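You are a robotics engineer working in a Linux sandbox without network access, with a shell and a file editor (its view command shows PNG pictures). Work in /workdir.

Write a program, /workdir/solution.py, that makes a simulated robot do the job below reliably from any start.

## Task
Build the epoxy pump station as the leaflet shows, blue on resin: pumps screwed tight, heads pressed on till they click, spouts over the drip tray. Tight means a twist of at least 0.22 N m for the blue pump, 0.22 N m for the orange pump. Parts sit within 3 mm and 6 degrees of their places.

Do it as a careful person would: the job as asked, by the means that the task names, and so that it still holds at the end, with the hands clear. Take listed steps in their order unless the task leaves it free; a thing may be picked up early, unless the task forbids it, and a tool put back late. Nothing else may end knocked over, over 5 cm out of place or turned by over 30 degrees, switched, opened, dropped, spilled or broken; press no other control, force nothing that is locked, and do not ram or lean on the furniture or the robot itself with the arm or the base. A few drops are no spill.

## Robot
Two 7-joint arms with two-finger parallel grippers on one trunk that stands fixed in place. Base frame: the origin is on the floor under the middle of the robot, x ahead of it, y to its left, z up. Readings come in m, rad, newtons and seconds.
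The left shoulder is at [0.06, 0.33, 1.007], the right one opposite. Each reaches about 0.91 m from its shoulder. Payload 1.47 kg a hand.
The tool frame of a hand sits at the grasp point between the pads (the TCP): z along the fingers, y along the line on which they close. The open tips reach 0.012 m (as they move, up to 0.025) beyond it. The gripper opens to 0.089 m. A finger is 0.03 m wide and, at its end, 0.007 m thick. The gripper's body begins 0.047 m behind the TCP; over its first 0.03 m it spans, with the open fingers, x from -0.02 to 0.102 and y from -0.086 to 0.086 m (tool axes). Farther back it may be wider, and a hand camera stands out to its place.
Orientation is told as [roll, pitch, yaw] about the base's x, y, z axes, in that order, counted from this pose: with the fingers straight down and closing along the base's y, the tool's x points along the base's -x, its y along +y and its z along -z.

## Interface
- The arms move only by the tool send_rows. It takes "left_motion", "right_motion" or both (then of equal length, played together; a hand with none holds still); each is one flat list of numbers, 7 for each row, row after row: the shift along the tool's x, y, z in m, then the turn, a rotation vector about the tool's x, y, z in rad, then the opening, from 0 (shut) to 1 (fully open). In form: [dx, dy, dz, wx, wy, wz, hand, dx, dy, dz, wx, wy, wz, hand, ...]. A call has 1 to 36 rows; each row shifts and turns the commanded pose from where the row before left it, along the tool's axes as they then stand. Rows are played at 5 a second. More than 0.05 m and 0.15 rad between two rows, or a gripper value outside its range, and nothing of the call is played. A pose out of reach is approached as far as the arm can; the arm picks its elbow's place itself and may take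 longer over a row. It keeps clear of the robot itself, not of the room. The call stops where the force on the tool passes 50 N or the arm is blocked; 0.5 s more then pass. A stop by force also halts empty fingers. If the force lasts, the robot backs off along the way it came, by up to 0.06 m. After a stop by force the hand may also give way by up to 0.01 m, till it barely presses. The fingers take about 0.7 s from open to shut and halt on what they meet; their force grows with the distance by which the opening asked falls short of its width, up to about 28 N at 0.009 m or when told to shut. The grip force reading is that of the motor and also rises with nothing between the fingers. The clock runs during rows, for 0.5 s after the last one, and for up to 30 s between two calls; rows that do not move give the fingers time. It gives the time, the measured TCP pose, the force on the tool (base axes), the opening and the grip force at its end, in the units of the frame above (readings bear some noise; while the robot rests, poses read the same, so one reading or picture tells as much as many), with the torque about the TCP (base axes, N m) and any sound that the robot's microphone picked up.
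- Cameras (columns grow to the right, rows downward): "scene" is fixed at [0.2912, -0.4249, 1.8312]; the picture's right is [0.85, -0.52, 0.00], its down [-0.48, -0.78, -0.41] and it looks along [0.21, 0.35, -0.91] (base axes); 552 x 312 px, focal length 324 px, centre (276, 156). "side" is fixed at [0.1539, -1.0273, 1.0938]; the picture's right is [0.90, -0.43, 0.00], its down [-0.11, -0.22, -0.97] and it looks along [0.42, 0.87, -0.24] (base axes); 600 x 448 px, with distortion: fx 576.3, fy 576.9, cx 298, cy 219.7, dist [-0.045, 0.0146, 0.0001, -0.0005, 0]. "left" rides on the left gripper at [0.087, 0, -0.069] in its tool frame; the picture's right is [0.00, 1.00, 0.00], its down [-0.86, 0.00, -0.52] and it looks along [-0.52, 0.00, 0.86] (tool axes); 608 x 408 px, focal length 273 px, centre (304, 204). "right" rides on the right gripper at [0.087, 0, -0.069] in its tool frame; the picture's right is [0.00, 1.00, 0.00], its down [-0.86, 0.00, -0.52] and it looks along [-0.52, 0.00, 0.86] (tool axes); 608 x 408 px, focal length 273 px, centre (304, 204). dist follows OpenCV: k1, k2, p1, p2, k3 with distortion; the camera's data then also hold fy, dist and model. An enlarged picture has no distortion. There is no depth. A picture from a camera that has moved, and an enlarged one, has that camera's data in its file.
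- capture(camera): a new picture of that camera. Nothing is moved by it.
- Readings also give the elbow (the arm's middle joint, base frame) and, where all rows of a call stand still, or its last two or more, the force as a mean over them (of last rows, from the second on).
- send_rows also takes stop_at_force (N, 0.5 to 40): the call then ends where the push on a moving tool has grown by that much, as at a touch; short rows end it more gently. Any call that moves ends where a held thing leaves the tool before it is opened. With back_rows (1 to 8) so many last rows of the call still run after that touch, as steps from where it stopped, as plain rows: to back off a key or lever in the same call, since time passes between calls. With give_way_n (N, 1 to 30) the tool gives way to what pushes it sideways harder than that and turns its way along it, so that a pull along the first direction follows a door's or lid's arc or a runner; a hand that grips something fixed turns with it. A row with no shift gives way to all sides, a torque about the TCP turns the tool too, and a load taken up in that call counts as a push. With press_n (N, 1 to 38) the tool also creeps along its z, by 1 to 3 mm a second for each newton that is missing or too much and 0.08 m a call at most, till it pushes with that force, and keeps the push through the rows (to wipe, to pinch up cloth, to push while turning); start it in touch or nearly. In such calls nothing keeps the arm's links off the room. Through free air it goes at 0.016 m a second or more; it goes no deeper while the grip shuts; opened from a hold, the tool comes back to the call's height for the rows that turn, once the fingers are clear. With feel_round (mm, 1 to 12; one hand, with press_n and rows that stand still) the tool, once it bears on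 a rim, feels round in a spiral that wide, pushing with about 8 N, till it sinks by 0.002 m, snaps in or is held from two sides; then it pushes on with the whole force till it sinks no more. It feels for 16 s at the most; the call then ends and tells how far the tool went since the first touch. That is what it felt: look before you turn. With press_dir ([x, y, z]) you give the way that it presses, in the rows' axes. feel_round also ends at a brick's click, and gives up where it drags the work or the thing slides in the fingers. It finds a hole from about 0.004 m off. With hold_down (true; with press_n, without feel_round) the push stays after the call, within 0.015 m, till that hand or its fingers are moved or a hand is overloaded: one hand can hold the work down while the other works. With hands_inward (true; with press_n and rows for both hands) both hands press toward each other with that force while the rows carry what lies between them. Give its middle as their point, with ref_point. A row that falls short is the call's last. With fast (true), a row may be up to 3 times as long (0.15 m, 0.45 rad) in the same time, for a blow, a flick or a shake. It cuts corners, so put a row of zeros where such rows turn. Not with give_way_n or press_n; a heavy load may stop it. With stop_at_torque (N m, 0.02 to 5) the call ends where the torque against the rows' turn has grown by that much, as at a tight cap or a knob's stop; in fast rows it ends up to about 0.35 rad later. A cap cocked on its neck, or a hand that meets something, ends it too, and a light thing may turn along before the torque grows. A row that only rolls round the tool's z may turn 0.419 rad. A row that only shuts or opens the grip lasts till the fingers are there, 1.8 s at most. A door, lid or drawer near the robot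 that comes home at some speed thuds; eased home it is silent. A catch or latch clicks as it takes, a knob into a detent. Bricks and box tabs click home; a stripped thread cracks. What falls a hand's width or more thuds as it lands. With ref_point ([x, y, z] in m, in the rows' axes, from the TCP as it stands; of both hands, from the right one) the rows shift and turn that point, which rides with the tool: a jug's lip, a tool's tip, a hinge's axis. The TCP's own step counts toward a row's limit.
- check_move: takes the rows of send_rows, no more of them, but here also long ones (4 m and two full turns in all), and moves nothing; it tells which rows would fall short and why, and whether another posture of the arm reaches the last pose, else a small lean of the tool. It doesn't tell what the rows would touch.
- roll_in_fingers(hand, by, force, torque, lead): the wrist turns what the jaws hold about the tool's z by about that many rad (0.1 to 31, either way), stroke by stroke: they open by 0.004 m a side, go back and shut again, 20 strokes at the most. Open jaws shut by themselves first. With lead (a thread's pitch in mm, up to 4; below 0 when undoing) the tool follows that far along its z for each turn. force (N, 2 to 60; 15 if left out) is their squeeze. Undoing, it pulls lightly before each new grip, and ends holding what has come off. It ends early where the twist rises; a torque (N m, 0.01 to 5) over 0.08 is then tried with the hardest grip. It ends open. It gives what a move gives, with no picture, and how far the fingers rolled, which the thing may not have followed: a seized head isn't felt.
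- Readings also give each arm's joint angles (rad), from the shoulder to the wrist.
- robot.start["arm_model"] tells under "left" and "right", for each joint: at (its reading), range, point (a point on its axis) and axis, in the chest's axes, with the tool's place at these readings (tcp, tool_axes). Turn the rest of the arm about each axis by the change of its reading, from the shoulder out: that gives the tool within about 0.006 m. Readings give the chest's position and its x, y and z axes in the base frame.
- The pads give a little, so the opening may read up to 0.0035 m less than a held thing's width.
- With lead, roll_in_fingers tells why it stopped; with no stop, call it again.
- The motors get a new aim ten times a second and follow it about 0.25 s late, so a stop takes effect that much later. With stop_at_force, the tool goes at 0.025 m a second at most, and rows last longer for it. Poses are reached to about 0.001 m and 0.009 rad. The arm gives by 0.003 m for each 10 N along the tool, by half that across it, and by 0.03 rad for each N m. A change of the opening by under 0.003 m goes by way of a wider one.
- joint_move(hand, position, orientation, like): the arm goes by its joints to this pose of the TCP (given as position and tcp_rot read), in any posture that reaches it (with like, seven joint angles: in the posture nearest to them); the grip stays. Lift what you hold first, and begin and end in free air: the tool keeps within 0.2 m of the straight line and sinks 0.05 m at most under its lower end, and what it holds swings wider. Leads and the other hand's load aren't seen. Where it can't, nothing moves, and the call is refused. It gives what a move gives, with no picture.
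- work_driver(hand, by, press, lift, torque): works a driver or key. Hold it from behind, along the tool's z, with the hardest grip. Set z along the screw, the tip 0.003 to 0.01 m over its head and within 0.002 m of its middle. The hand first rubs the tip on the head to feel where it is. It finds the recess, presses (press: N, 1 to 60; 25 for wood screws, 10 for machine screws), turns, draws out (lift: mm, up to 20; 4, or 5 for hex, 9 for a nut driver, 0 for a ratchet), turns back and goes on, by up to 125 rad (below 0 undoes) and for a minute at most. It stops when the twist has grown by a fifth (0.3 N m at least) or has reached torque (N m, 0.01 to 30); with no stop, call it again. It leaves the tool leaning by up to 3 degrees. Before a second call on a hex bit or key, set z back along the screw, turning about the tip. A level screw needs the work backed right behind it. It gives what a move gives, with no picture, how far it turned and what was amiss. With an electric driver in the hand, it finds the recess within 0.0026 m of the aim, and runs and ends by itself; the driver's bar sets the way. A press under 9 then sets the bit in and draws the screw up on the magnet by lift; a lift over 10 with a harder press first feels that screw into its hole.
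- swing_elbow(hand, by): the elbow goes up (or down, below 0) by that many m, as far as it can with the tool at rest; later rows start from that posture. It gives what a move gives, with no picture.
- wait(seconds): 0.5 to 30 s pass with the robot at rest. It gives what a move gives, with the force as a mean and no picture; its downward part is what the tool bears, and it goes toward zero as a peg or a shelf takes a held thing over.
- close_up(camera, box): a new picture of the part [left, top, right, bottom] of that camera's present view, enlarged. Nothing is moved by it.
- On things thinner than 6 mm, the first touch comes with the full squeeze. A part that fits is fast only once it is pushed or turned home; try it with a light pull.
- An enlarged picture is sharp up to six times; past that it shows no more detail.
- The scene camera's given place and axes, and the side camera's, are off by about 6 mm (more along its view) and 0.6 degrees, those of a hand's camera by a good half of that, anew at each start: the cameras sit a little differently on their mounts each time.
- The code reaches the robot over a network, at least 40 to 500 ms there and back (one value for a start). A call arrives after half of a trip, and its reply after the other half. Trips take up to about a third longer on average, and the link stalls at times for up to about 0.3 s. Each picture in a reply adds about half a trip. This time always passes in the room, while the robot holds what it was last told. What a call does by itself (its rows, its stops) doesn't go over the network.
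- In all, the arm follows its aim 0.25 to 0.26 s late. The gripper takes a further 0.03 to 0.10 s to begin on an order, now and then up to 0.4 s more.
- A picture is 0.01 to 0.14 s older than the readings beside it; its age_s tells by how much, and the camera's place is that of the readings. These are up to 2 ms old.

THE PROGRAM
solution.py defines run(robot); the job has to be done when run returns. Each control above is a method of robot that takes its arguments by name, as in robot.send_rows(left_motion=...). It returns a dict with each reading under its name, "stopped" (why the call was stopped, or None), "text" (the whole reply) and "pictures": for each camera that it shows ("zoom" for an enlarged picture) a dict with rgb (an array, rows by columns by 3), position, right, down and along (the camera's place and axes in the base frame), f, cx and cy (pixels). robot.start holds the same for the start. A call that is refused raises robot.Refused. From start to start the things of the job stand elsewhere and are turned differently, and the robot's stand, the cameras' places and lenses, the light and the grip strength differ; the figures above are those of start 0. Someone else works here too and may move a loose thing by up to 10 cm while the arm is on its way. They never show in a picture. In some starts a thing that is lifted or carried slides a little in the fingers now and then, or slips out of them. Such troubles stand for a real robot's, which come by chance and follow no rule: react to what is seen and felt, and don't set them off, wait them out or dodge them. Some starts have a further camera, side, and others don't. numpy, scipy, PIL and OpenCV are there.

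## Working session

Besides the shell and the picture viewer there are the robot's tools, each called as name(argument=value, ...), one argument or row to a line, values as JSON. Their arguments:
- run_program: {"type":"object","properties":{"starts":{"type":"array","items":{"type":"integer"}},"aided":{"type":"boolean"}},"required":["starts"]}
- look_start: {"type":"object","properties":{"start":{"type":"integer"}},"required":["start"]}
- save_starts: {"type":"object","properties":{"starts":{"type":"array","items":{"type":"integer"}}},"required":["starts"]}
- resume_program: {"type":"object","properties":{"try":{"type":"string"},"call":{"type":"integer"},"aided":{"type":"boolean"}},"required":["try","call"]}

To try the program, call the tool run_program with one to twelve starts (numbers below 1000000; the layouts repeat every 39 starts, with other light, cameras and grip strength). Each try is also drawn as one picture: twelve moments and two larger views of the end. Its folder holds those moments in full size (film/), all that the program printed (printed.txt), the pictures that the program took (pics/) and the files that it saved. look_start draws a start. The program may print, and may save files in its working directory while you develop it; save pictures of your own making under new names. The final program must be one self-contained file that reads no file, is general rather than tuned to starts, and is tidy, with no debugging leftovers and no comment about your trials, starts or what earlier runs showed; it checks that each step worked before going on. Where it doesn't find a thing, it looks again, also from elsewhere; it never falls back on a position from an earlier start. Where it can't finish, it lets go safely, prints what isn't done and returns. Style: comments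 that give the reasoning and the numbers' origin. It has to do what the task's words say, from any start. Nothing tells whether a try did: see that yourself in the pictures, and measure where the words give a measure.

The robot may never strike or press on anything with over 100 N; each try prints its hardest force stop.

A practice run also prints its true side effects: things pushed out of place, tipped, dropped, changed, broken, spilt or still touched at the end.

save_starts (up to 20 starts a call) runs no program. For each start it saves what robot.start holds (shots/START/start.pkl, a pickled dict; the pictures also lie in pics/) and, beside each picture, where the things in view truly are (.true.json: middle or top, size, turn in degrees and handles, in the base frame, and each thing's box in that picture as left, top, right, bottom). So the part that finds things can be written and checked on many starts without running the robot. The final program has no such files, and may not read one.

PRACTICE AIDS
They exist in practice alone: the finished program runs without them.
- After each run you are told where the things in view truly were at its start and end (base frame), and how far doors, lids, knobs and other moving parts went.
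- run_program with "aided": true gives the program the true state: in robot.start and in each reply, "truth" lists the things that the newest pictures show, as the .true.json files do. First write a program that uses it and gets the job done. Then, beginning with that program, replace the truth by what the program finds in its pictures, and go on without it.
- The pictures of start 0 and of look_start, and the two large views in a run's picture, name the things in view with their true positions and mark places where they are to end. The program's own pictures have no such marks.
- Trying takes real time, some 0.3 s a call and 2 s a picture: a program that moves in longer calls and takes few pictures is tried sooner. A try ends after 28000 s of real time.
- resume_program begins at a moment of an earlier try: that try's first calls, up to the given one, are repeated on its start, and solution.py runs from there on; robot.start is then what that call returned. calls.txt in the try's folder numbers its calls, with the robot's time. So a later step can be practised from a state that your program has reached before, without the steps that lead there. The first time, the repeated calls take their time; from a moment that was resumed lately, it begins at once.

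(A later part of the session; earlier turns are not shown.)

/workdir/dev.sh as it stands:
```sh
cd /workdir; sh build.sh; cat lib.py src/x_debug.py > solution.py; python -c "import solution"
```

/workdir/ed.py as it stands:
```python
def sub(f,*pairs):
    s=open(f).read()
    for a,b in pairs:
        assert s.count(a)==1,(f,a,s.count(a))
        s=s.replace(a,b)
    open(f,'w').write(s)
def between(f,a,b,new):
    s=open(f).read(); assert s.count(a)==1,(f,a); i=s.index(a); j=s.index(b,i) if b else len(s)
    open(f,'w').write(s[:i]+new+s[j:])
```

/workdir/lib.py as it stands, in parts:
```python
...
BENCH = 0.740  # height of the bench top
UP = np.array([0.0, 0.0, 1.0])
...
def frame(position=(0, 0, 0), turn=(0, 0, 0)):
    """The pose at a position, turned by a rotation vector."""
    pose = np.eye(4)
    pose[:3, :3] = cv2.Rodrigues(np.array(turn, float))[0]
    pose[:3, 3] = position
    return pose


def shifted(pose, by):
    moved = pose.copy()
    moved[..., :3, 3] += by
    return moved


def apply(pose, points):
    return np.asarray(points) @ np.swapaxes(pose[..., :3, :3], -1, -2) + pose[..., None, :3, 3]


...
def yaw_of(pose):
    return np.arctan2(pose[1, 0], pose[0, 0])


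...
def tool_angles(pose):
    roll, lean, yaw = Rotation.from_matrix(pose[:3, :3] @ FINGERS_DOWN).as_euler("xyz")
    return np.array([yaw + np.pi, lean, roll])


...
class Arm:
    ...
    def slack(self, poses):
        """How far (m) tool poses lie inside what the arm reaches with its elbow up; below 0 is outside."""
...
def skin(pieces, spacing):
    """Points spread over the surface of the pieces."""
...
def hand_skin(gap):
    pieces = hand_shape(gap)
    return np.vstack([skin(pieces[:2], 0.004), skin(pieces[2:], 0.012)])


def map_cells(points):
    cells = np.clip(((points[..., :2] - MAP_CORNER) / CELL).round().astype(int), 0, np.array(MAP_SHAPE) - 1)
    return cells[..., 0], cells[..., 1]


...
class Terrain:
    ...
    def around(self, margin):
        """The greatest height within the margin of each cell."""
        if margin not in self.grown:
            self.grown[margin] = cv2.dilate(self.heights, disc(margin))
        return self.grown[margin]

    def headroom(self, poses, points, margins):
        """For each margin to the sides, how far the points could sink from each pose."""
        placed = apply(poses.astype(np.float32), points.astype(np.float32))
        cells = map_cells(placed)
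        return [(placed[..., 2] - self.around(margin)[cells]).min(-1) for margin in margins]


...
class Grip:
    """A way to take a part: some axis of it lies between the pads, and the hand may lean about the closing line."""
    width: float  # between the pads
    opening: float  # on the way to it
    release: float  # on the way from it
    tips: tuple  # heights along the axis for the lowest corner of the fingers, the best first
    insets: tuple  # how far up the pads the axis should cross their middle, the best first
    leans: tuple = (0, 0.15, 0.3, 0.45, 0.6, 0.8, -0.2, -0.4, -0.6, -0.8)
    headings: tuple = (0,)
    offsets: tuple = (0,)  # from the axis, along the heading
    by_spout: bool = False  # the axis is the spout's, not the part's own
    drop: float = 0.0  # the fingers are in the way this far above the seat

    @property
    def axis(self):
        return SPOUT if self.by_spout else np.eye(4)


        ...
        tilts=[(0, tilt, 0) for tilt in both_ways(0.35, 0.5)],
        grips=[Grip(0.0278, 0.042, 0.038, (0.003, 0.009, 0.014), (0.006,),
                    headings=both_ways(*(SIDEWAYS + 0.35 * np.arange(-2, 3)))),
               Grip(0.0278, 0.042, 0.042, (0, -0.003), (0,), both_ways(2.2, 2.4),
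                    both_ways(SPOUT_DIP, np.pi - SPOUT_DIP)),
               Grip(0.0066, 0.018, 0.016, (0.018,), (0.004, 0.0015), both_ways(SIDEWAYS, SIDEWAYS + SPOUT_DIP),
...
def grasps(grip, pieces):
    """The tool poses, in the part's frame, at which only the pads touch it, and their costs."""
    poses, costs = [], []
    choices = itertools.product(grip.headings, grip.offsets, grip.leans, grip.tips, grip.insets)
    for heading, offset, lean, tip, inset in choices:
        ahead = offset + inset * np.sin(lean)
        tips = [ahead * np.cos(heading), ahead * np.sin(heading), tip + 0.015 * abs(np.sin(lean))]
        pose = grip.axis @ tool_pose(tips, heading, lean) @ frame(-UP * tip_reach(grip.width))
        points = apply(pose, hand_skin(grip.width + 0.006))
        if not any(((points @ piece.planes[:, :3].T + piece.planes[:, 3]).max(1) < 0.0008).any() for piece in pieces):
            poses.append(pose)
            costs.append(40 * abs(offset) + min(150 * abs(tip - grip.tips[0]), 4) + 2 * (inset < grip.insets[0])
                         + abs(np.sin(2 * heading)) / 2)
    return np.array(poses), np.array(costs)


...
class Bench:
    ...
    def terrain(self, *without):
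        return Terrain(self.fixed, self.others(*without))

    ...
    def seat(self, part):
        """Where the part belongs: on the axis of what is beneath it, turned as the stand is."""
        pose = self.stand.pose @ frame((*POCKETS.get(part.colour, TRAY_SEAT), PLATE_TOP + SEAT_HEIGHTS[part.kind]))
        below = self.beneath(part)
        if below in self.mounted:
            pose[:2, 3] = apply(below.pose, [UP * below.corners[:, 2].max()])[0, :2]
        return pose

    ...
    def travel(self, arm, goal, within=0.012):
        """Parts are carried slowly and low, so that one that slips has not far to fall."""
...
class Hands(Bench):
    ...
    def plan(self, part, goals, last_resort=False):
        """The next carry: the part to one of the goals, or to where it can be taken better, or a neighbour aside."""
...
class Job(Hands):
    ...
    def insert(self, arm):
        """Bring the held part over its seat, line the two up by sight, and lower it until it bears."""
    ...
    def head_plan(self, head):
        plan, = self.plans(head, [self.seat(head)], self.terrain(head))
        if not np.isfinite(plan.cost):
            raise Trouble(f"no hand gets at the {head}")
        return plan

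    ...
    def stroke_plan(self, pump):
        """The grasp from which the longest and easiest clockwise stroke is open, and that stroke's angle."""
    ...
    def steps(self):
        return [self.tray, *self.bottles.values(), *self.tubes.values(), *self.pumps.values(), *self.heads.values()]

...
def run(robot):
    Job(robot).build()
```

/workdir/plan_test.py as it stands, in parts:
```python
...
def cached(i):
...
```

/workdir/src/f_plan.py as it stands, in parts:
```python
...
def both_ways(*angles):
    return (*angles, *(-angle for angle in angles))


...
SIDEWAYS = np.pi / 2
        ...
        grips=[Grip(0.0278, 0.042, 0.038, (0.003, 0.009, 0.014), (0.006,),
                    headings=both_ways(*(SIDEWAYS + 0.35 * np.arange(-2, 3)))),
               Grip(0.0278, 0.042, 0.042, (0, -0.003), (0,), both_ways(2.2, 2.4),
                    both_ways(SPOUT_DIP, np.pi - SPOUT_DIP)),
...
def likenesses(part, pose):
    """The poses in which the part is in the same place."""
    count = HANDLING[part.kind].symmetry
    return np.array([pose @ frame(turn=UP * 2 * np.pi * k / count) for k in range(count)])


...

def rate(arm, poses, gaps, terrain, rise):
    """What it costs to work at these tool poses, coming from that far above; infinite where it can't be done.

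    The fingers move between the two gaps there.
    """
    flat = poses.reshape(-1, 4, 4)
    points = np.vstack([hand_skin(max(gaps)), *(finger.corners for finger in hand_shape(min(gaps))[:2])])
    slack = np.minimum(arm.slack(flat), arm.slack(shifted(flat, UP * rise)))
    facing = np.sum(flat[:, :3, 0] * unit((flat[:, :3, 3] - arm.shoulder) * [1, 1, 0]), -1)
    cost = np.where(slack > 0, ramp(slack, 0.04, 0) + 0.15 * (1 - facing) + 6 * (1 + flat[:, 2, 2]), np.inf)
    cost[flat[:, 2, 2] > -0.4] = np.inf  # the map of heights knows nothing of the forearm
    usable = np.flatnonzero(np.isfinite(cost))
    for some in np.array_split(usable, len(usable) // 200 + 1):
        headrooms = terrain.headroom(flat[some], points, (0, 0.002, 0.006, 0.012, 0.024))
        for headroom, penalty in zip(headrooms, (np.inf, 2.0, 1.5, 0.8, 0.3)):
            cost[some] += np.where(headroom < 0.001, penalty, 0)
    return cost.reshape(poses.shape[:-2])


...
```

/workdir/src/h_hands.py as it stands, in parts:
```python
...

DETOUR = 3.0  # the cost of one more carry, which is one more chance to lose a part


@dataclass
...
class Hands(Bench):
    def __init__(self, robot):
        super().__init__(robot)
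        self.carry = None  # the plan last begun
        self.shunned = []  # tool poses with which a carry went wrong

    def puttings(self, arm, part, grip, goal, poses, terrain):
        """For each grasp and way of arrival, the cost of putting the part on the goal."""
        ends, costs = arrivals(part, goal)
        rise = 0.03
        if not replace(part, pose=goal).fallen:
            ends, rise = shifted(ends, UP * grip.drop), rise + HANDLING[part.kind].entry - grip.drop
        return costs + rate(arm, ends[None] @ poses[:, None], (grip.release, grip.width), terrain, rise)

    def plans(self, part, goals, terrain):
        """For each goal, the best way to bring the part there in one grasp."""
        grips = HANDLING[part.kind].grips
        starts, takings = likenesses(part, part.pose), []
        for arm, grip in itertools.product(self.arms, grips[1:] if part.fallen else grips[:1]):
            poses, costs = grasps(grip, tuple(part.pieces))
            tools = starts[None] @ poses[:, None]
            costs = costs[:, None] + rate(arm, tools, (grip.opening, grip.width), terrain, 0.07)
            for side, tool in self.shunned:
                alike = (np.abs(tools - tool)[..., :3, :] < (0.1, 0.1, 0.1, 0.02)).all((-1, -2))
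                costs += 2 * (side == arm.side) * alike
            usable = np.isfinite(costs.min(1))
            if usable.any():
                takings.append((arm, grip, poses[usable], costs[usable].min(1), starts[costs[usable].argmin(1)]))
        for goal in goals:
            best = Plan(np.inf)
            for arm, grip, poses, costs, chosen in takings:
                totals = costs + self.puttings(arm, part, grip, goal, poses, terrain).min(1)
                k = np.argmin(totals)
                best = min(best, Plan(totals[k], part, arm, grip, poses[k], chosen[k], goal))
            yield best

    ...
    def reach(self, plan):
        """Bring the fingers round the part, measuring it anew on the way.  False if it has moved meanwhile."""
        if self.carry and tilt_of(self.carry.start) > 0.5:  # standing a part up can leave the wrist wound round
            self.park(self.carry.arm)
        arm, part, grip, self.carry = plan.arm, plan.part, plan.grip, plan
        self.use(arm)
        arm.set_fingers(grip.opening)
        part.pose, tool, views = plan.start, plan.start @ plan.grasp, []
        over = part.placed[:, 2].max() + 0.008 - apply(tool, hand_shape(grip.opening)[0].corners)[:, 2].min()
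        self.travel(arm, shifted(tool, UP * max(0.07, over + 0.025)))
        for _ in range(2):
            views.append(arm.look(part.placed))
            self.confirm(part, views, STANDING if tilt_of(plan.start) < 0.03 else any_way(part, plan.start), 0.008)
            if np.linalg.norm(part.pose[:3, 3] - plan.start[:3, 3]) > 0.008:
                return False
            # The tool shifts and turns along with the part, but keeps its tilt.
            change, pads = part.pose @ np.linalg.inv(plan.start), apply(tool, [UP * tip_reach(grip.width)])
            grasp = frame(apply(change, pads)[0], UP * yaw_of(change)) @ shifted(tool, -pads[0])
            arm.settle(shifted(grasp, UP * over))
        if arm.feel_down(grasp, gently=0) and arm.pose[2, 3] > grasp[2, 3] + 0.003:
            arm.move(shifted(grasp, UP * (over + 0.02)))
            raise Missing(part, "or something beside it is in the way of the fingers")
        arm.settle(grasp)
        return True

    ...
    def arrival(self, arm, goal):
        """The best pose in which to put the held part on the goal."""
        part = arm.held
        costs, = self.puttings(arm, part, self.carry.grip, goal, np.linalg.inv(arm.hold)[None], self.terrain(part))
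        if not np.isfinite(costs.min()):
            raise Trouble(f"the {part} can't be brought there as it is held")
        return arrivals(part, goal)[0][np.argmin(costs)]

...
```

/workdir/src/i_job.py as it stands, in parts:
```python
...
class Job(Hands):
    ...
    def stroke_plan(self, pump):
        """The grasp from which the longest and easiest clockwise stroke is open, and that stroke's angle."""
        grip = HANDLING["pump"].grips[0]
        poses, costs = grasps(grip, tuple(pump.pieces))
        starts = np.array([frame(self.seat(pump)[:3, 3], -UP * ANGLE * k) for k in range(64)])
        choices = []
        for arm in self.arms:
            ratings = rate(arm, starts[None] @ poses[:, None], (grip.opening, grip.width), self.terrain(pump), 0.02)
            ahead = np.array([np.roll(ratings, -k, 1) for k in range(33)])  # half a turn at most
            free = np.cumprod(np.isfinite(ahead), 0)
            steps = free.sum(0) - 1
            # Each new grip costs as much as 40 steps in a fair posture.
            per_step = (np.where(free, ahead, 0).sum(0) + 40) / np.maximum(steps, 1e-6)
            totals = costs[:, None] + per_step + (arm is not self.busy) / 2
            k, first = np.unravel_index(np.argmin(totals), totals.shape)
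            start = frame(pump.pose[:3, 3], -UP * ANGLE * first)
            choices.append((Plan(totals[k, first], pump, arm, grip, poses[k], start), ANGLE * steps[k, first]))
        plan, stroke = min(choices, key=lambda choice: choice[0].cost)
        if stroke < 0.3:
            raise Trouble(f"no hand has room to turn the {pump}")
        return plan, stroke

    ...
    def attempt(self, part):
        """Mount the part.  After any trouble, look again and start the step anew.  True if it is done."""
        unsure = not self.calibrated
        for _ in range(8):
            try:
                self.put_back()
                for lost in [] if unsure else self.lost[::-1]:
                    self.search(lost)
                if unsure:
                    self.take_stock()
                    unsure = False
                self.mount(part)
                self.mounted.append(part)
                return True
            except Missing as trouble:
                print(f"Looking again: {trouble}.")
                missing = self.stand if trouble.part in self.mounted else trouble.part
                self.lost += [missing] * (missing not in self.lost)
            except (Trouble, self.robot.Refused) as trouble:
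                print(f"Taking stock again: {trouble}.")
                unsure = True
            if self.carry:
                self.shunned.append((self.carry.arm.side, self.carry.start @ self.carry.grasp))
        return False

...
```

```bash
cd /workdir && for r in 024_start51 026_start90; do grep -A6 -m1 'PLAN tray' runs/$r/printed.txt | grep -v creep | sed -E 's/ +/ /g' | cut -c1-150; done; echo; grep -A9 -m1 'PLAN tray' runs/027_start118/printed.txt | sed -E 's/ +/ /g' | cut -c1-150; echo; grep -l 'left the fingers' runs/024_*/printed.txt; grep -h 'hold tray' runs/02[47]_*/printed.txt | sed -E 's/.*moved//; s/ +/ /g' | awk '{print}' | sed -E 's/\[ ?//; s/\].*gap/ /; s/(err|at).*tilt//' | awk '{ if ($3<-1.5 || $3>1.5) print }' | head
python - <<'E'
import cv2, numpy as np
ims=[cv2.imread(f'runs/027_start129/{n}') for n in ('f003_hold_tray.jpg','f009_hold_tray.jpg','f012_hold_tray.jpg')]
cv2.imwrite('tmp/a.png', np.hstack(ims))
E
```

```text
[ 226.1 c191] PLAN tray fallen 0 cost 5.6 left w 0.05 tool [610.1 292.7 771.7] angles [60.3 -0.1 -0.3] slack 0.126 goal [736.3 -17.1 749. ] 0 cpu 0.4
[ 264.6 c199] confirm tray f1 shown 0.88 moved [ 0.5 0.4 -0.3] err [ 0.6 1.2 -0.5] yaw 0.4 tilt 0.3/0 
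[ 60.4 c31] PLAN tray fallen 0 cost 6.8 right w 0.05 tool [604.5 281.4 779.5] angles [60.1 34.5 -0.4] slack 0.018 goal [736.6 -16.9 749. ] 0 cpu 1.9
[ 68.3 c34] confirm tray f1 shown 0.85 moved [-0.9 -0.1 0.4] err [-0.2 0.4 -0.6] yaw 0.3 tilt 0.3/0 
[ 71.6 c37] confirm tray f2 shown 0.89 moved [0.1 0.1 0.2] err [-0.1 0.5 -0.4] yaw 0.3 tilt 0.3/0 
[ 78.3 c43] hold tray f3 shown 0.75 moved [0. 0.3 0.2] gap 0.0501 err [ 0.1 -0.1 -0.6] yaw 0.4 tilt 0.4/0
[ 84.8 c45] hold tray f4 shown 0.82 moved [0.2 0.1 0.7] gap 0.0501 err [-0.1 0.3 0.1] yaw 0.4 tilt 5.8/5
[ 84.8 c45] confirm stand f5 shown 0.93 moved [-0.2 -0.3 0. ] err [-0.1 -0.2 0.5] yaw -0.4 tilt 0.0/0 
[ 86.9 c47] hold tray f6 shown 0.81 moved [-0.2 -0.6 -0.2] gap 0.0501 err [-0.1 -0.4 0.1] yaw -0.1 tilt 5.8/5

[ 142.7 c62] PLAN tray fallen 0 cost 2.7 right w 0.05 tool [509.2 -68.9 772.6] angles [84.4 0.2 -0.1] slack 0.113 goal [ 638.8 -182. 749. ] 0 cpu 0.8
[ 177.7 c63] travel left None err [5.1 2. 2.5] [ 0. -4. 1.4] elbow [ -59.1 479.1 1238.2] q [ 0.7 -0.8 -0.9 1.9 -0.6 1.8 0.6] slack 0.106
[ 186.4 c67] confirm tray f1 shown 0.87 moved [ 0.6 0.6 -1.2] at [509.7 -68.2 739.8] tilt 0.1 
[ 189.3 c69] confirm tray f2 shown 0.88 moved [-0. 0.1 -0.1] at [509.7 -68.1 739.6] tilt 0.1 
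[ 194.8 c73] hold tray f3 shown 0.78 moved [-0.2 0. 0.3] gap 0.0500 at [509. -69.3 759.7] tilt 0.4
[ 199.6 c74] send_rows {} stopped: stopped in row 14 (right hand): the held thing left the tool; the commanded pose is now th []
[ 199.6 c74] travel right the tray left the fingers err [-54.6 91.7 15.6] [ 22.7 -0.4 -1421.9] elbow [ 209.6 -290.1 1257.6] q [ 0.2 0.4 0.2 2.1 -0.1 0
[ 199.6 c74] insert the tray left the fingers force [ 0.8 -1.2 -0.4]
[ 199.6 c74] mounted tray the tray left the fingers at [ 540.4 -141.5 766.4] tilt 0.1
Looking again: the tray left the fingers.

runs/024_start58/printed.txt
 -0.3 0.6 -2.4  0.0502  0.4/1
 0.3 0.7 2.7  0.0502  0.3/1
 -0.2 -0.4 -5.1  0.0500  0.9/1
 0.1 1.6 -3.5  0.0500  0.2
```

View /workdir/tmp/a.png

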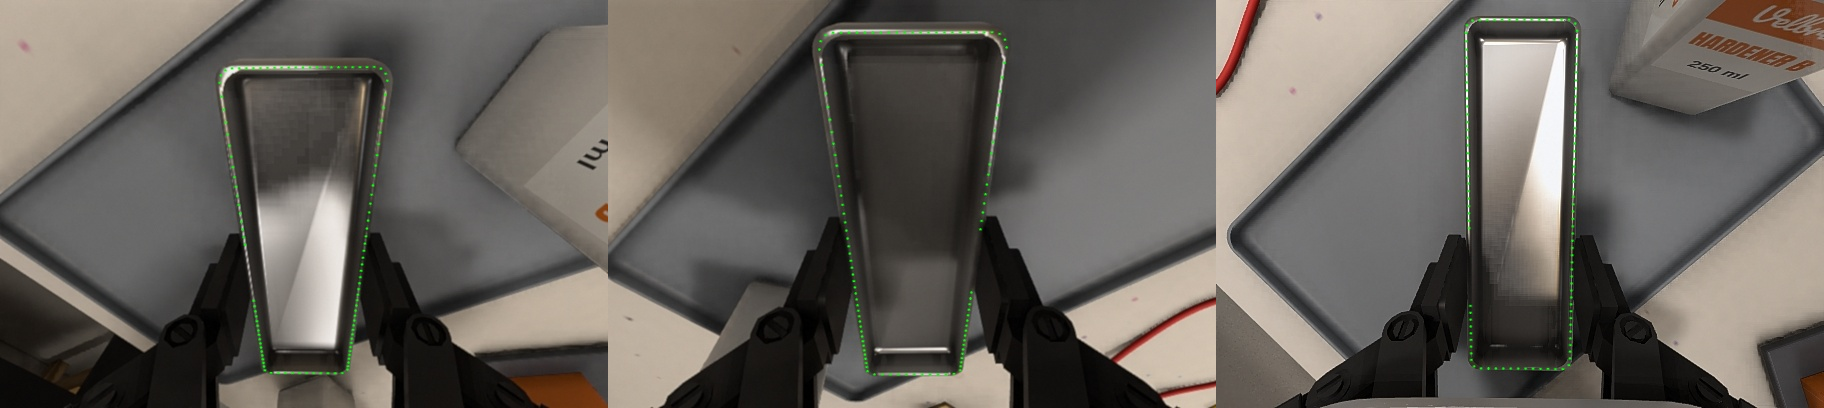

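```bash
cd /workdir && ls runs/027_start129/*.pkl | tr '\n' ' '; cat > tmp/r1.py <<'E'
import pickle, numpy as np
from lib import *
class FakeRobot:
    class Refused(Exception): pass
    def __init__(s,start): s.start=start
def load(run, name):
    lay=int(run.split('start')[1])%39
    job=Job(FakeRobot(pickle.load(open(f'shots/{lay if lay<20 else 0}/start.pkl','rb'))))
    c=pickle.load(open(f'runs/{run}/{name}.pkl','rb'))
    for p,q in zip(job.parts,c['poses']): p.pose=q
    job.fixed.heights=c['fixed']; job.floor=c['floor']; job.mounted=[job.parts[k] for k in c['mounted']]
    job.busy=job.arms[1]
    return job
E
OMP_NUM_THREADS=1 python - <<'E'
import sys; sys.path.insert(0,'tmp')
from r1 import *
job=load('027_start129','stock'); h=job.heads['blue']
print([str(p) for p in job.mounted])
pl=job.plan(h,[job.seat(h)])
tool=job.seat(h)@pl.grasp
print(pl.cost, pl.arm.side, np.degrees(tool_angles(tool)), [round(float(pl.arm.slack(shifted(tool,UP*z))),4) for z in (0,0.041)])
print(job.terrain(h).headroom(tool[None],hand_skin(0.038),(0,0.002,0.006,0.012)))
E
```

```text
runs/027_start129/state0.pkl runs/027_start129/state1.pkl runs/027_start129/state2.pkl runs/027_start129/state3.pkl runs/027_start129/state4.pkl runs/027_start129/state5.pkl runs/027_start129/state6.pkl runs/027_start129/state7.pkl runs/027_start129/state8.pkl runs/027_start129/stock.pkl ['tray', 'blue bottle', 'orange bottle', 'blue tube', 'orange tube', 'blue pump', 'orange pump']
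3.6947220348696312 right [1.19450435e+02 1.71887339e+01 6.36110936e-15] [0.0242, 0.011]
[array([0.0491302], dtype=float32), array([0.04553223], dtype=float32), array([0.04329497], dtype=float32), array([0.01491261], dtype=float32)]
```

```bash
cd /workdir && python - <<'E'
import cv2, numpy as np, glob
ims=[cv2.imread(glob.glob(f'runs/027_start129/f0{n}_*')[0]) for n in (73,74,80,84)]
cv2.imwrite('tmp/a.png', np.vstack([np.hstack(ims[:2]),np.hstack(ims[2:])]))
E
```

```text
(no output)
```

View /workdir/tmp/a.png

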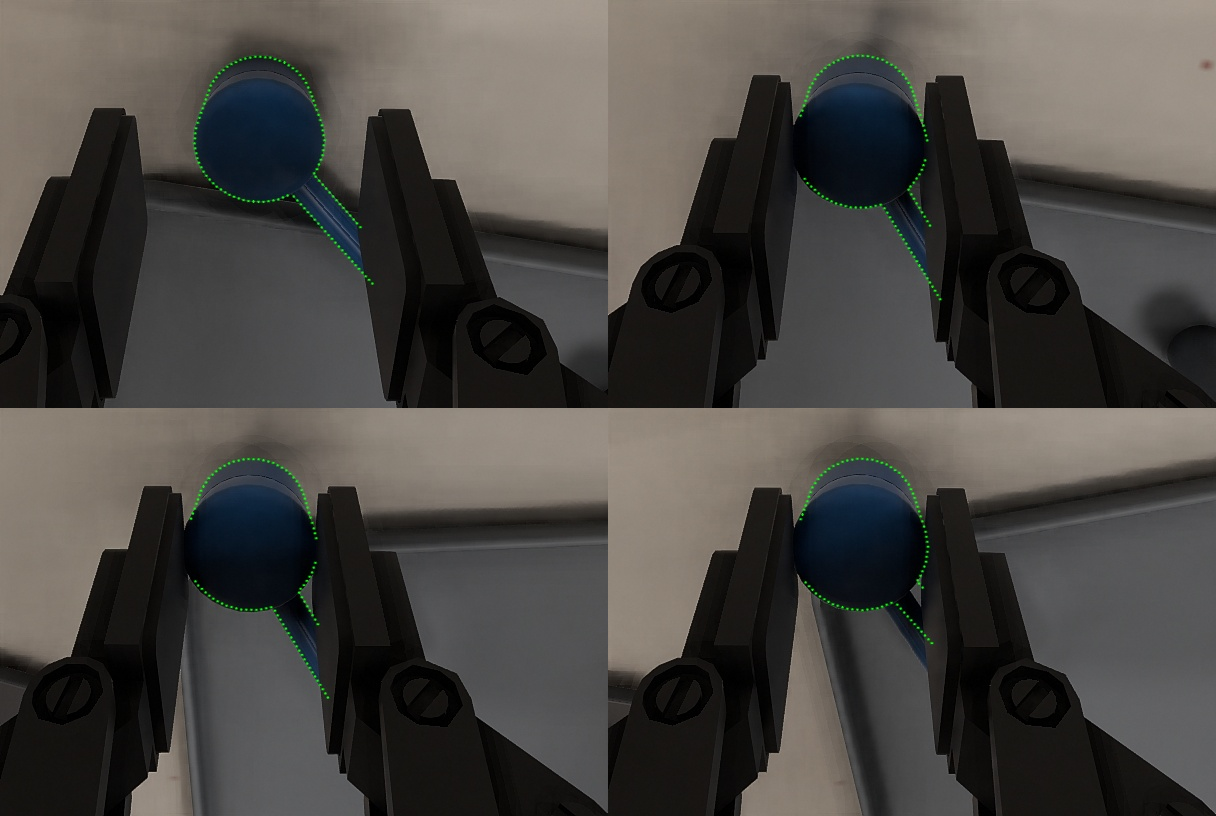

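```bash
cd /workdir && python - <<'E'
from ed import *
sub('src/f_plan.py',
 ('''                    headings=both_ways(*(SIDEWAYS + 0.35 * np.arange(-2, 3)))),
''','''                    headings=both_ways(*(SIDEWAYS + 0.25 * np.arange(-2, 3)))),  # any further, a pad meets the spout
'''),
 ('''def rate(arm, poses, gaps, terrain, rise):
    """What it costs to work at these tool poses, coming from that far above; infinite where it can't be done.

    The fingers move between the two gaps there.
    """''','''def rate(arm, poses, gaps, terrain, rise, leeway=0.0):
    """What it costs to work at these tool poses, coming from that far above; infinite where it can't be done.

    The fingers move between the two gaps there.  The leeway is taken from the reach's margin of safety.
    """'''),
 ('''    slack = np.minimum(arm.slack(flat), arm.slack(shifted(flat, UP * rise)))
''','''    slack = np.minimum(arm.slack(flat), arm.slack(shifted(flat, UP * rise))) + leeway
'''))
sub('src/h_hands.py',
 ('''DETOUR = 3.0  # the cost of one more carry, which is one more chance to lose a part
''','''DETOUR = 3.0  # the cost of one more carry, which is one more chance to lose a part
HOVER = 0.07  # this far above any grasp, the fingers are clear of the part's top
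'''),
 ('''        self.shunned = []  # tool poses with which a carry went wrong

    def puttings(self, arm, part, grip, goal, poses, terrain):''','''        self.shunned = []  # the plans with which the present step went wrong

    def takings(self, arm, tools, grip, terrain):
        """The cost of gripping at these tool poses.  After trouble, another pose and the other arm are preferred."""
        costs = rate(arm, tools, (grip.opening, grip.width), terrain, HOVER)
        for plan in self.shunned:
            alike = (np.abs(tools - plan.start @ plan.grasp)[..., :3, :] < (0.1, 0.1, 0.1, 0.02)).all((-1, -2))
            costs += (plan.arm is arm) * (0.5 + 2 * alike)
        return costs

    def puttings(self, arm, part, grip, goal, poses, terrain, leeway=0.0):'''),
 ('''(grip.release, grip.width), terrain, rise)''','''(grip.release, grip.width), terrain, rise, leeway)'''),
 ('''        starts, takings = likenesses(part, part.pose), []
''','''        starts, choices = likenesses(part, part.pose), []
'''),
 ('''            tools = starts[None] @ poses[:, None]
            costs = costs[:, None] + rate(arm, tools, (grip.opening, grip.width), terrain, 0.07)
            for side, tool in self.shunned:
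                alike = (np.abs(tools - tool)[..., :3, :] < (0.1, 0.1, 0.1, 0.02)).all((-1, -2))
                costs += 2 * (side == arm.side) * alike
''','''            costs = costs[:, None] + self.takings(arm, starts[None] @ poses[:, None], grip, terrain)
'''),
 ('''                takings.append((arm,''','''                choices.append((arm,'''),
 ('''chosen in takings:''','''chosen in choices:'''),
 ('''        self.travel(arm, shifted(tool, UP * max(0.07, over + 0.025)))
''','''        hover = shifted(tool, UP * max(HOVER, over + 0.025))  # the first look is better from higher up
        self.travel(arm, hover if arm.slack(hover) > 0 else shifted(tool, UP * max(HOVER, over)))
'''),
 ('''        """The best pose in which to put the held part on the goal."""
        part = arm.held
        costs, = self.puttings(arm, part, self.carry.grip, goal, np.linalg.inv(arm.hold)[None], self.terrain(part))
''','''        """The best pose in which to put the held part on the goal.  It is never held quite as planned."""
        part, grasp = arm.held, np.linalg.inv(arm.hold)
        costs, = self.puttings(arm, part, self.carry.grip, goal, grasp[None], self.terrain(part), leeway=0.005)
'''))
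sub('src/i_job.py',
 ('''            ratings = rate(arm, starts[None] @ poses[:, None], (grip.opening, grip.width), self.terrain(pump), 0.02)
''','''            ratings = self.takings(arm, starts[None] @ poses[:, None], grip, self.terrain(pump))
'''),
 ('''        unsure = not self.calibrated
''','''        unsure, self.shunned, self.carry = not self.calibrated, [], self.carry
'''),
 ('''            if self.carry:
                self.shunned.append((self.carry.arm.side, self.carry.start @ self.carry.grasp))
''','''            if self.carry:
                self.shunned.append(self.carry)
'''))
sub('src/i_job.py', ('''        unsure, self.shunned, self.carry = not self.calibrated, [], self.carry
''','''        unsure, self.shunned = not self.calibrated, []
'''))
E
sh build.sh; cat tmp/mc.py | head -60; ls data | tr '\n' ' '
```

```text
from plan_test import *
import os
kind=os.environ['KIND']; N=int(os.environ.get('N',30)); rng=np.random.default_rng(int(os.environ.get('SEED',0)))
only=[int(k) for k in os.environ.get('ONLY','').split()]
fails=0; ims=[]; steps=[]
for n in range(N):
    job=cached(int(rng.integers(19))); col=['blue','orange'][rng.integers(2)]
    part=getattr(job,kind+'s')[col]
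    for p in job.steps():
        if p is part: break
        p.pose=job.seat(p); job.mounted.append(p)
    goal=job.seat(part); T=job.terrain(part); a=part.pose[:3,3].copy()
    while True:
        at=a+rng.uniform(0,1)*(goal[:3,3]-a)+rng.normal(0,.03,3); at[2]=0
        R=rests(part,1)+rests(part,2); r=R[rng.integers(len(R))]
        r=shifted(r,-replace(part,pose=r).middle*[1,1,0]); pose=frame(at,UP*rng.uniform(0,7))@r
        pts=apply(pose,skin(part.pieces,.004)); d=(T.heights[map_cells(pts)]-pts[:,2]).max()
        if d<0.0105: break
    if only and n not in only: continue
    part.pose=shifted(pose,UP*max(d,0)); s=''; t0=time.time(); im=picture(job); mid=part.middle
    try:
        for k in range(8):
            pl=job.plan(part,job.free_spots(part,part.fallen-1,8) if part.fallen and kind!='tube' else [goal])
            s+=('' if pl.part is part else f'[{pl.part}]')+f'{pl.arm.side[0].upper()}w{pl.grip.width*1000:.0f}({pl.cost:.0f})'
            if pl.goal is goal: break
            s+='>'; pl.part.pose=pl.goal
        else: raise Trouble
        steps.append(k+1)
    except Trouble:
        s+='IMPOSSIBLE'; fails+=1
        pickle.dump((job.terrain(part).heights,part.pose),open(f'tmp/case_{kind}{n}.pkl','wb'))
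        T=job.terrain(part); up=job.free_spots(part,part.fallen-1,8); same=job.free_spots(part,part.fallen,8)
        tk=[(arm.side[0],g.width,int(np.isfinite(rate(arm,likenesses(part,part.pose)[None]@grasps(g,tuple(part.pieces))[0][:,None],(g.opening,g.width),T,.07)).sum())) for arm in job.arms for g in HANDLING[kind].grips[1:]]
        s+=f' fallen {part.fallen} at {part.middle} spots {len(up)} {len(same)} reloc {sum(np.isfinite(p.cost) for p in job.plans(part,same,T))} takes {[t for t in tk if t[2]]}'
        r,c=map_cells(mid); r,c=479-r,799-c; ims.append(cv2.resize(np.pad(im,((80,80),(80,80),(0,0)))[r:r+160,c:c+160],None,fx=2,fy=2,interpolation=cv2.INTER_NEAREST))
    if 'IMP' in s or os.environ.get('V'): print(n,mid,s,'%.0fs'%(time.time()-t0),flush=True)
print(kind,'fails',fails,'of',N,'carries',np.bincount(steps))
if ims:
    ims=ims[:12]; ims+=[ims[0]*0]*(-len(ims)%4)
    cv2.imwrite(f'tmp/mc_{kind}.png',np.vstack([np.hstack(ims[i:i+4]) for i in range(0,len(ims),4)])[...,::-1])
0.pkl 1.pkl 10.pkl 11.pkl 12.pkl 13.pkl 14.pkl 15.pkl 16.pkl 17.pkl 18.pkl 2.pkl 3.pkl 4.pkl 5.pkl 6.pkl 7.pkl 8.pkl 9.pkl c0.pkl c1.pkl c10.pkl c11.pkl c12.pkl c13.pkl c14.pkl c15.pkl c16.pkl c17.pkl c18.pkl c2.pkl c3.pkl c4.pkl c5.pkl c6.pkl c7.pkl c8.pkl c9.pkl mounts.pkl pts0.pkl pts11.pkl pts2.pkl pts6.pkl 
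```

```bash
cd /workdir && (OMP_NUM_THREADS=1 timeout 560 python plan_test.py 0 1 2 3 4 5 6 7 8 9 > tmp/o1 2>&1 & OMP_NUM_THREADS=1 timeout 560 python plan_test.py 10 11 12 13 14 15 16 17 18 19 > tmp/o2 2>&1; wait); cat tmp/o1 tmp/o2 | sed -E 's/ bo:.* pu:([^ ]*) pu:/ \1 /; s/-0.00/0/g; s/0.00/0/g' | cut -c1-170
```

```text
0 stand [ 0.53 -0.01] 179 tr:R0.16(3) R0(1)/r0,3.1 R0(1)/r0,3.1 he:R0(1) he:R0(0) t 7
1 stand [ 0.68 -0.18] -81 tr:R0(3) R0.15(2)/r0.15,3.1 R0.15(1)/r0.15,3.1 he:R0.15(2) he:R0(4) t 5
2 stand [ 0.57 -0.07] -96 tr:R0.01(3) R0(1)/r0,3.1 R-0.20(2)/r0,3.1 he:L0.15(0) he:R0(0) t 6
3 stand [ 0.52 -0.09] 4 tr:R0(3) R0(1)/r0,3.1 R0.15(1)/r0,3.1 he:R-0.20(2) he:R0(1) t 5
4 stand [ 0.65 -0.  ] 56 tr:R0.30(6) L0(1)/l0,3.1 L0(1)/l0.15,3.1 he:R0(1) he:L0.15(0) t 5
5 stand [ 0.71 -0.05] 90 tr:R0.45(7) R-0.20(2)/r0.15,3.1 R0.15(2)/r0.30,2.7 he:R0.15(1) he:L0.30(1) t 7
6 stand [0.45 0.18] -87 tr:L0(4) R-0.20(2)/l0,3.1 R0(1)/r0,3.1 he:L0.15(2) he:L0(1) t 5
7 stand [ 0.54 -0.1 ] -16 tr:R0(3) R0(2)/r0,3.1 R0(1)/r0,3.1 he:R0(2) he:R0(1) t 6
8 stand [ 0.64 -0.14] 112 tr:R0(3) R-0.20(2)/r0,3.1 R0(2)/r0,3.1 he:R0(1) he:R0(0) t 6
9 stand [ 0.56 -0.1 ] -95 tr:L-0.20(6) R0(1)/r0,3.1 R-0.20(2)/r0,3.1 he:R0(1) he:R0(1) t 8
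10 stand [ 0.6 -0.1] 5 tr:R0.15(4) R0(1)/r0,3.1 R0.01(1)/r0,3.1 he:R0(1) he:R0.15(2) t 6
11 stand [ 0.59 -0.09] 84 tr:R0.15(4) R0.15(2)/r0,3.1 R0.30(2)/r0,3.1 he:R0(0) he:R0.30(1) t 5
12 stand [ 0.7 -0. ] 70 tr:L0(6) R0.15(1)/r0.15,3.1 R0.30(2)/l0.15,3.1 he:R0.30(7)>R0.15(1) he:L0.15(1) t 7
13 stand [ 0.61 -0.1 ] -71 tr:R-0.20(4) R0(1)/r0,3.1 R0.15(1)/r0,3.1 he:R0(2) he:R0(2) t 4
14 stand [0.42 0.05] 7 tr:L0.15(4) L0(1)/l0,3.1 R0(1)/r0,3.1 he:R0(2) he:R0(0) t 6
15 stand [0.61 0.03] -163 tr:L0(5) R0.15(1)/r0.30,2.7 L0(1)/l0,3.1 he:R0.30(2) he:R0(1) t 6
16 stand [0.65 0.03] -98 tr:L0(3) R-0.40(3)/l0.15,3.1 R0.14(2)/r0.30,2.9 he:L0.15(2) he:L0.30(1) t 5
17 stand [ 0.69 -0.1 ] 83 tr:[orange bottle]L0(7)>R0(4) R0.15(2)/r0,3.1 R0.15(2)/r0.15,3.1 he:R0(1) he:R0.15(1) t 7
18 stand [ 0.55 -0.14] 7 tr:L0(4) R0(1)/r0,3.1 R0(1)/r0,3.1 he:R0(0) he:R0.30(1) t 6
Traceback (most recent call last):
  File "/workdir/plan_test.py", line 24, in <module>
    job=cached(i); t0=time.time(); out=[]
  File "/workdir/plan_test.py", line 7, in cached
    c=pickle.load(open(f'data/c{i}.pkl','rb'))
                  ~~~~^^^^^^^^^^^^^^^^^^^^^^^
FileNotFoundError: [Errno 2] No such file or directory: 'data/c19.pkl'
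```

```bash
cd /workdir && cat > tmp/mc2.py <<'E'
from plan_test import *
import os
rng=np.random.default_rng(int(os.environ.get('SEED',0))); t00=time.time(); n=0; bad=0; det=0
while time.time()-t00<float(os.environ.get('T',500)):
    i=int(rng.integers(19)); job=cached(i)
    for p in job.parts:
        if p.kind=='tube': continue
        T=job.terrain(p); old=p.pose; mid=p.middle
        for _ in range(60):
            d=rng.uniform(-1,1,3)*[1,1,0]*(0.03 if p.kind=='stand' else 0.05)
            pose=frame(mid*[1,1,0]+d,UP*rng.uniform(0,7))@shifted(old,-mid*[1,1,0])
            pts=apply(pose,skin(p.pieces,.006)); h=T.around(0.012)[map_cells(pts)]
            if h.max()<BENCH+0.005 and np.ptp(h)<0.001:
                p.pose=shifted(pose,UP*(h.max()-pose[2,3])); break
    out=[]; n+=1; flag=False
    for part in job.steps():
        goal=job.seat(part); s=''
        try:
            for _ in range(8):
                pl=job.plan(part,[goal]); job.busy=pl.arm
                s+=('' if pl.part is part else f'[{pl.part}]')+f'{pl.arm.side[0].upper()}({pl.cost:.0f})'
                if pl.goal is goal: break
                s+='>'; pl.part.pose=pl.goal; det+=1
            else: raise Trouble
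            part.pose=goal
            if part.kind=='pump':
                q,st=job.stroke_plan(part); s+=f'/{st:.1f}'; flag|=st<1.5
            if part.kind=='head': job.head_plan(part)
        except Trouble as e: s+=f'IMPOSSIBLE at {part.middle}'; flag=True; bad+=1; part.pose=goal
        flag|=s.count('>')>1
        job.mounted.append(part); out.append(f'{part.kind[:2]}:{s}')
    if flag: print(n,i,'stand',job.stand.pose[:2,3],'%.0f'%np.degrees(yaw_of(job.stand.pose)),' '.join(out),flush=True)
print('layouts',n,'impossible',bad,'detours',det)
E
(SEED=1 OMP_NUM_THREADS=1 python - < tmp/mc2.py > tmp/o1 2>&1 & SEED=2 OMP_NUM_THREADS=1 python - < tmp/mc2.py > tmp/o2 2>&1; wait); cat tmp/o1 tmp/o2 | cut -c1-230 | head -30
```

```text
9 1 stand [ 0.68 -0.18] -99 tr:R(3) bo:R(0) bo:R(3) tu:R(1) tu:R(0) pu:R(1)/2.7 pu:R(1)/3.1 he:R(1) he:IMPOSSIBLE at [ 0.82 -0.41  0.75]
layouts 41 impossible 1 detours 3
layouts 40 impossible 0 detours 2
```

```bash
cd /workdir && python - <<'E'
from ed import *
sub('src/f_plan.py',
 ('''        grips=[Grip(0.0278, 0.042, 0.038, (0.003, 0.009, 0.014), (0.006,),
                    headings=both_ways(*(SIDEWAYS + 0.25 * np.arange(-2, 3)))),  # any further, a pad meets the spout
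''','''        grips=[Grip(0.0278, 0.042, 0.038, (0.003, 0.009, 0.014), (0.006,),
                    headings=both_ways(*(SIDEWAYS + 0.25 * np.arange(-2, 3))),
                    awkward=both_ways(SIDEWAYS - 0.7, SIDEWAYS + 0.7)),  # a pad pushes the spout aside
'''),
 ('''    offsets: tuple = (0,)  # from the axis, along the heading
''','''    awkward: tuple = ()  # further headings, for when no other will do
    offsets: tuple = (0,)  # from the axis, along the heading
'''),
 ('itertools.product(grip.headings, grip.offsets','itertools.product(grip.headings + grip.awkward, grip.offsets'),
 ('''                         + abs(np.sin(2 * heading)) / 2)''','''                         + abs(np.sin(2 * heading)) / 2 + 3 * (heading in grip.awkward))'''))
E
sh dev.sh; OMP_NUM_THREADS=1 python plan_test.py 12 1 | cut -c1-250; awk 'length>120' lib.py; rm -rf runs/025_* runs/026_*
```

```text
12 stand [ 0.7 -0. ] 70 tr:L0.00(6) bo:R-0.00(0) bo:L0.16(0) tu:R0.15(0) tu:R0.45(1) pu:R0.15(1)/r0.15,3.1 pu:R0.30(2)/l0.15,3.1 he:R0.30(7)>R0.15(1) he:L0.15(1) t 10
1 stand [ 0.68 -0.18] -81 tr:R0.00(3) bo:R0.30(1) bo:R0.80(5) tu:R0.30(1) tu:R0.30(1) pu:R0.15(2)/r0.15,3.1 pu:R0.15(1)/r0.15,3.1 he:R0.15(2) he:R0.00(4) t 6
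```

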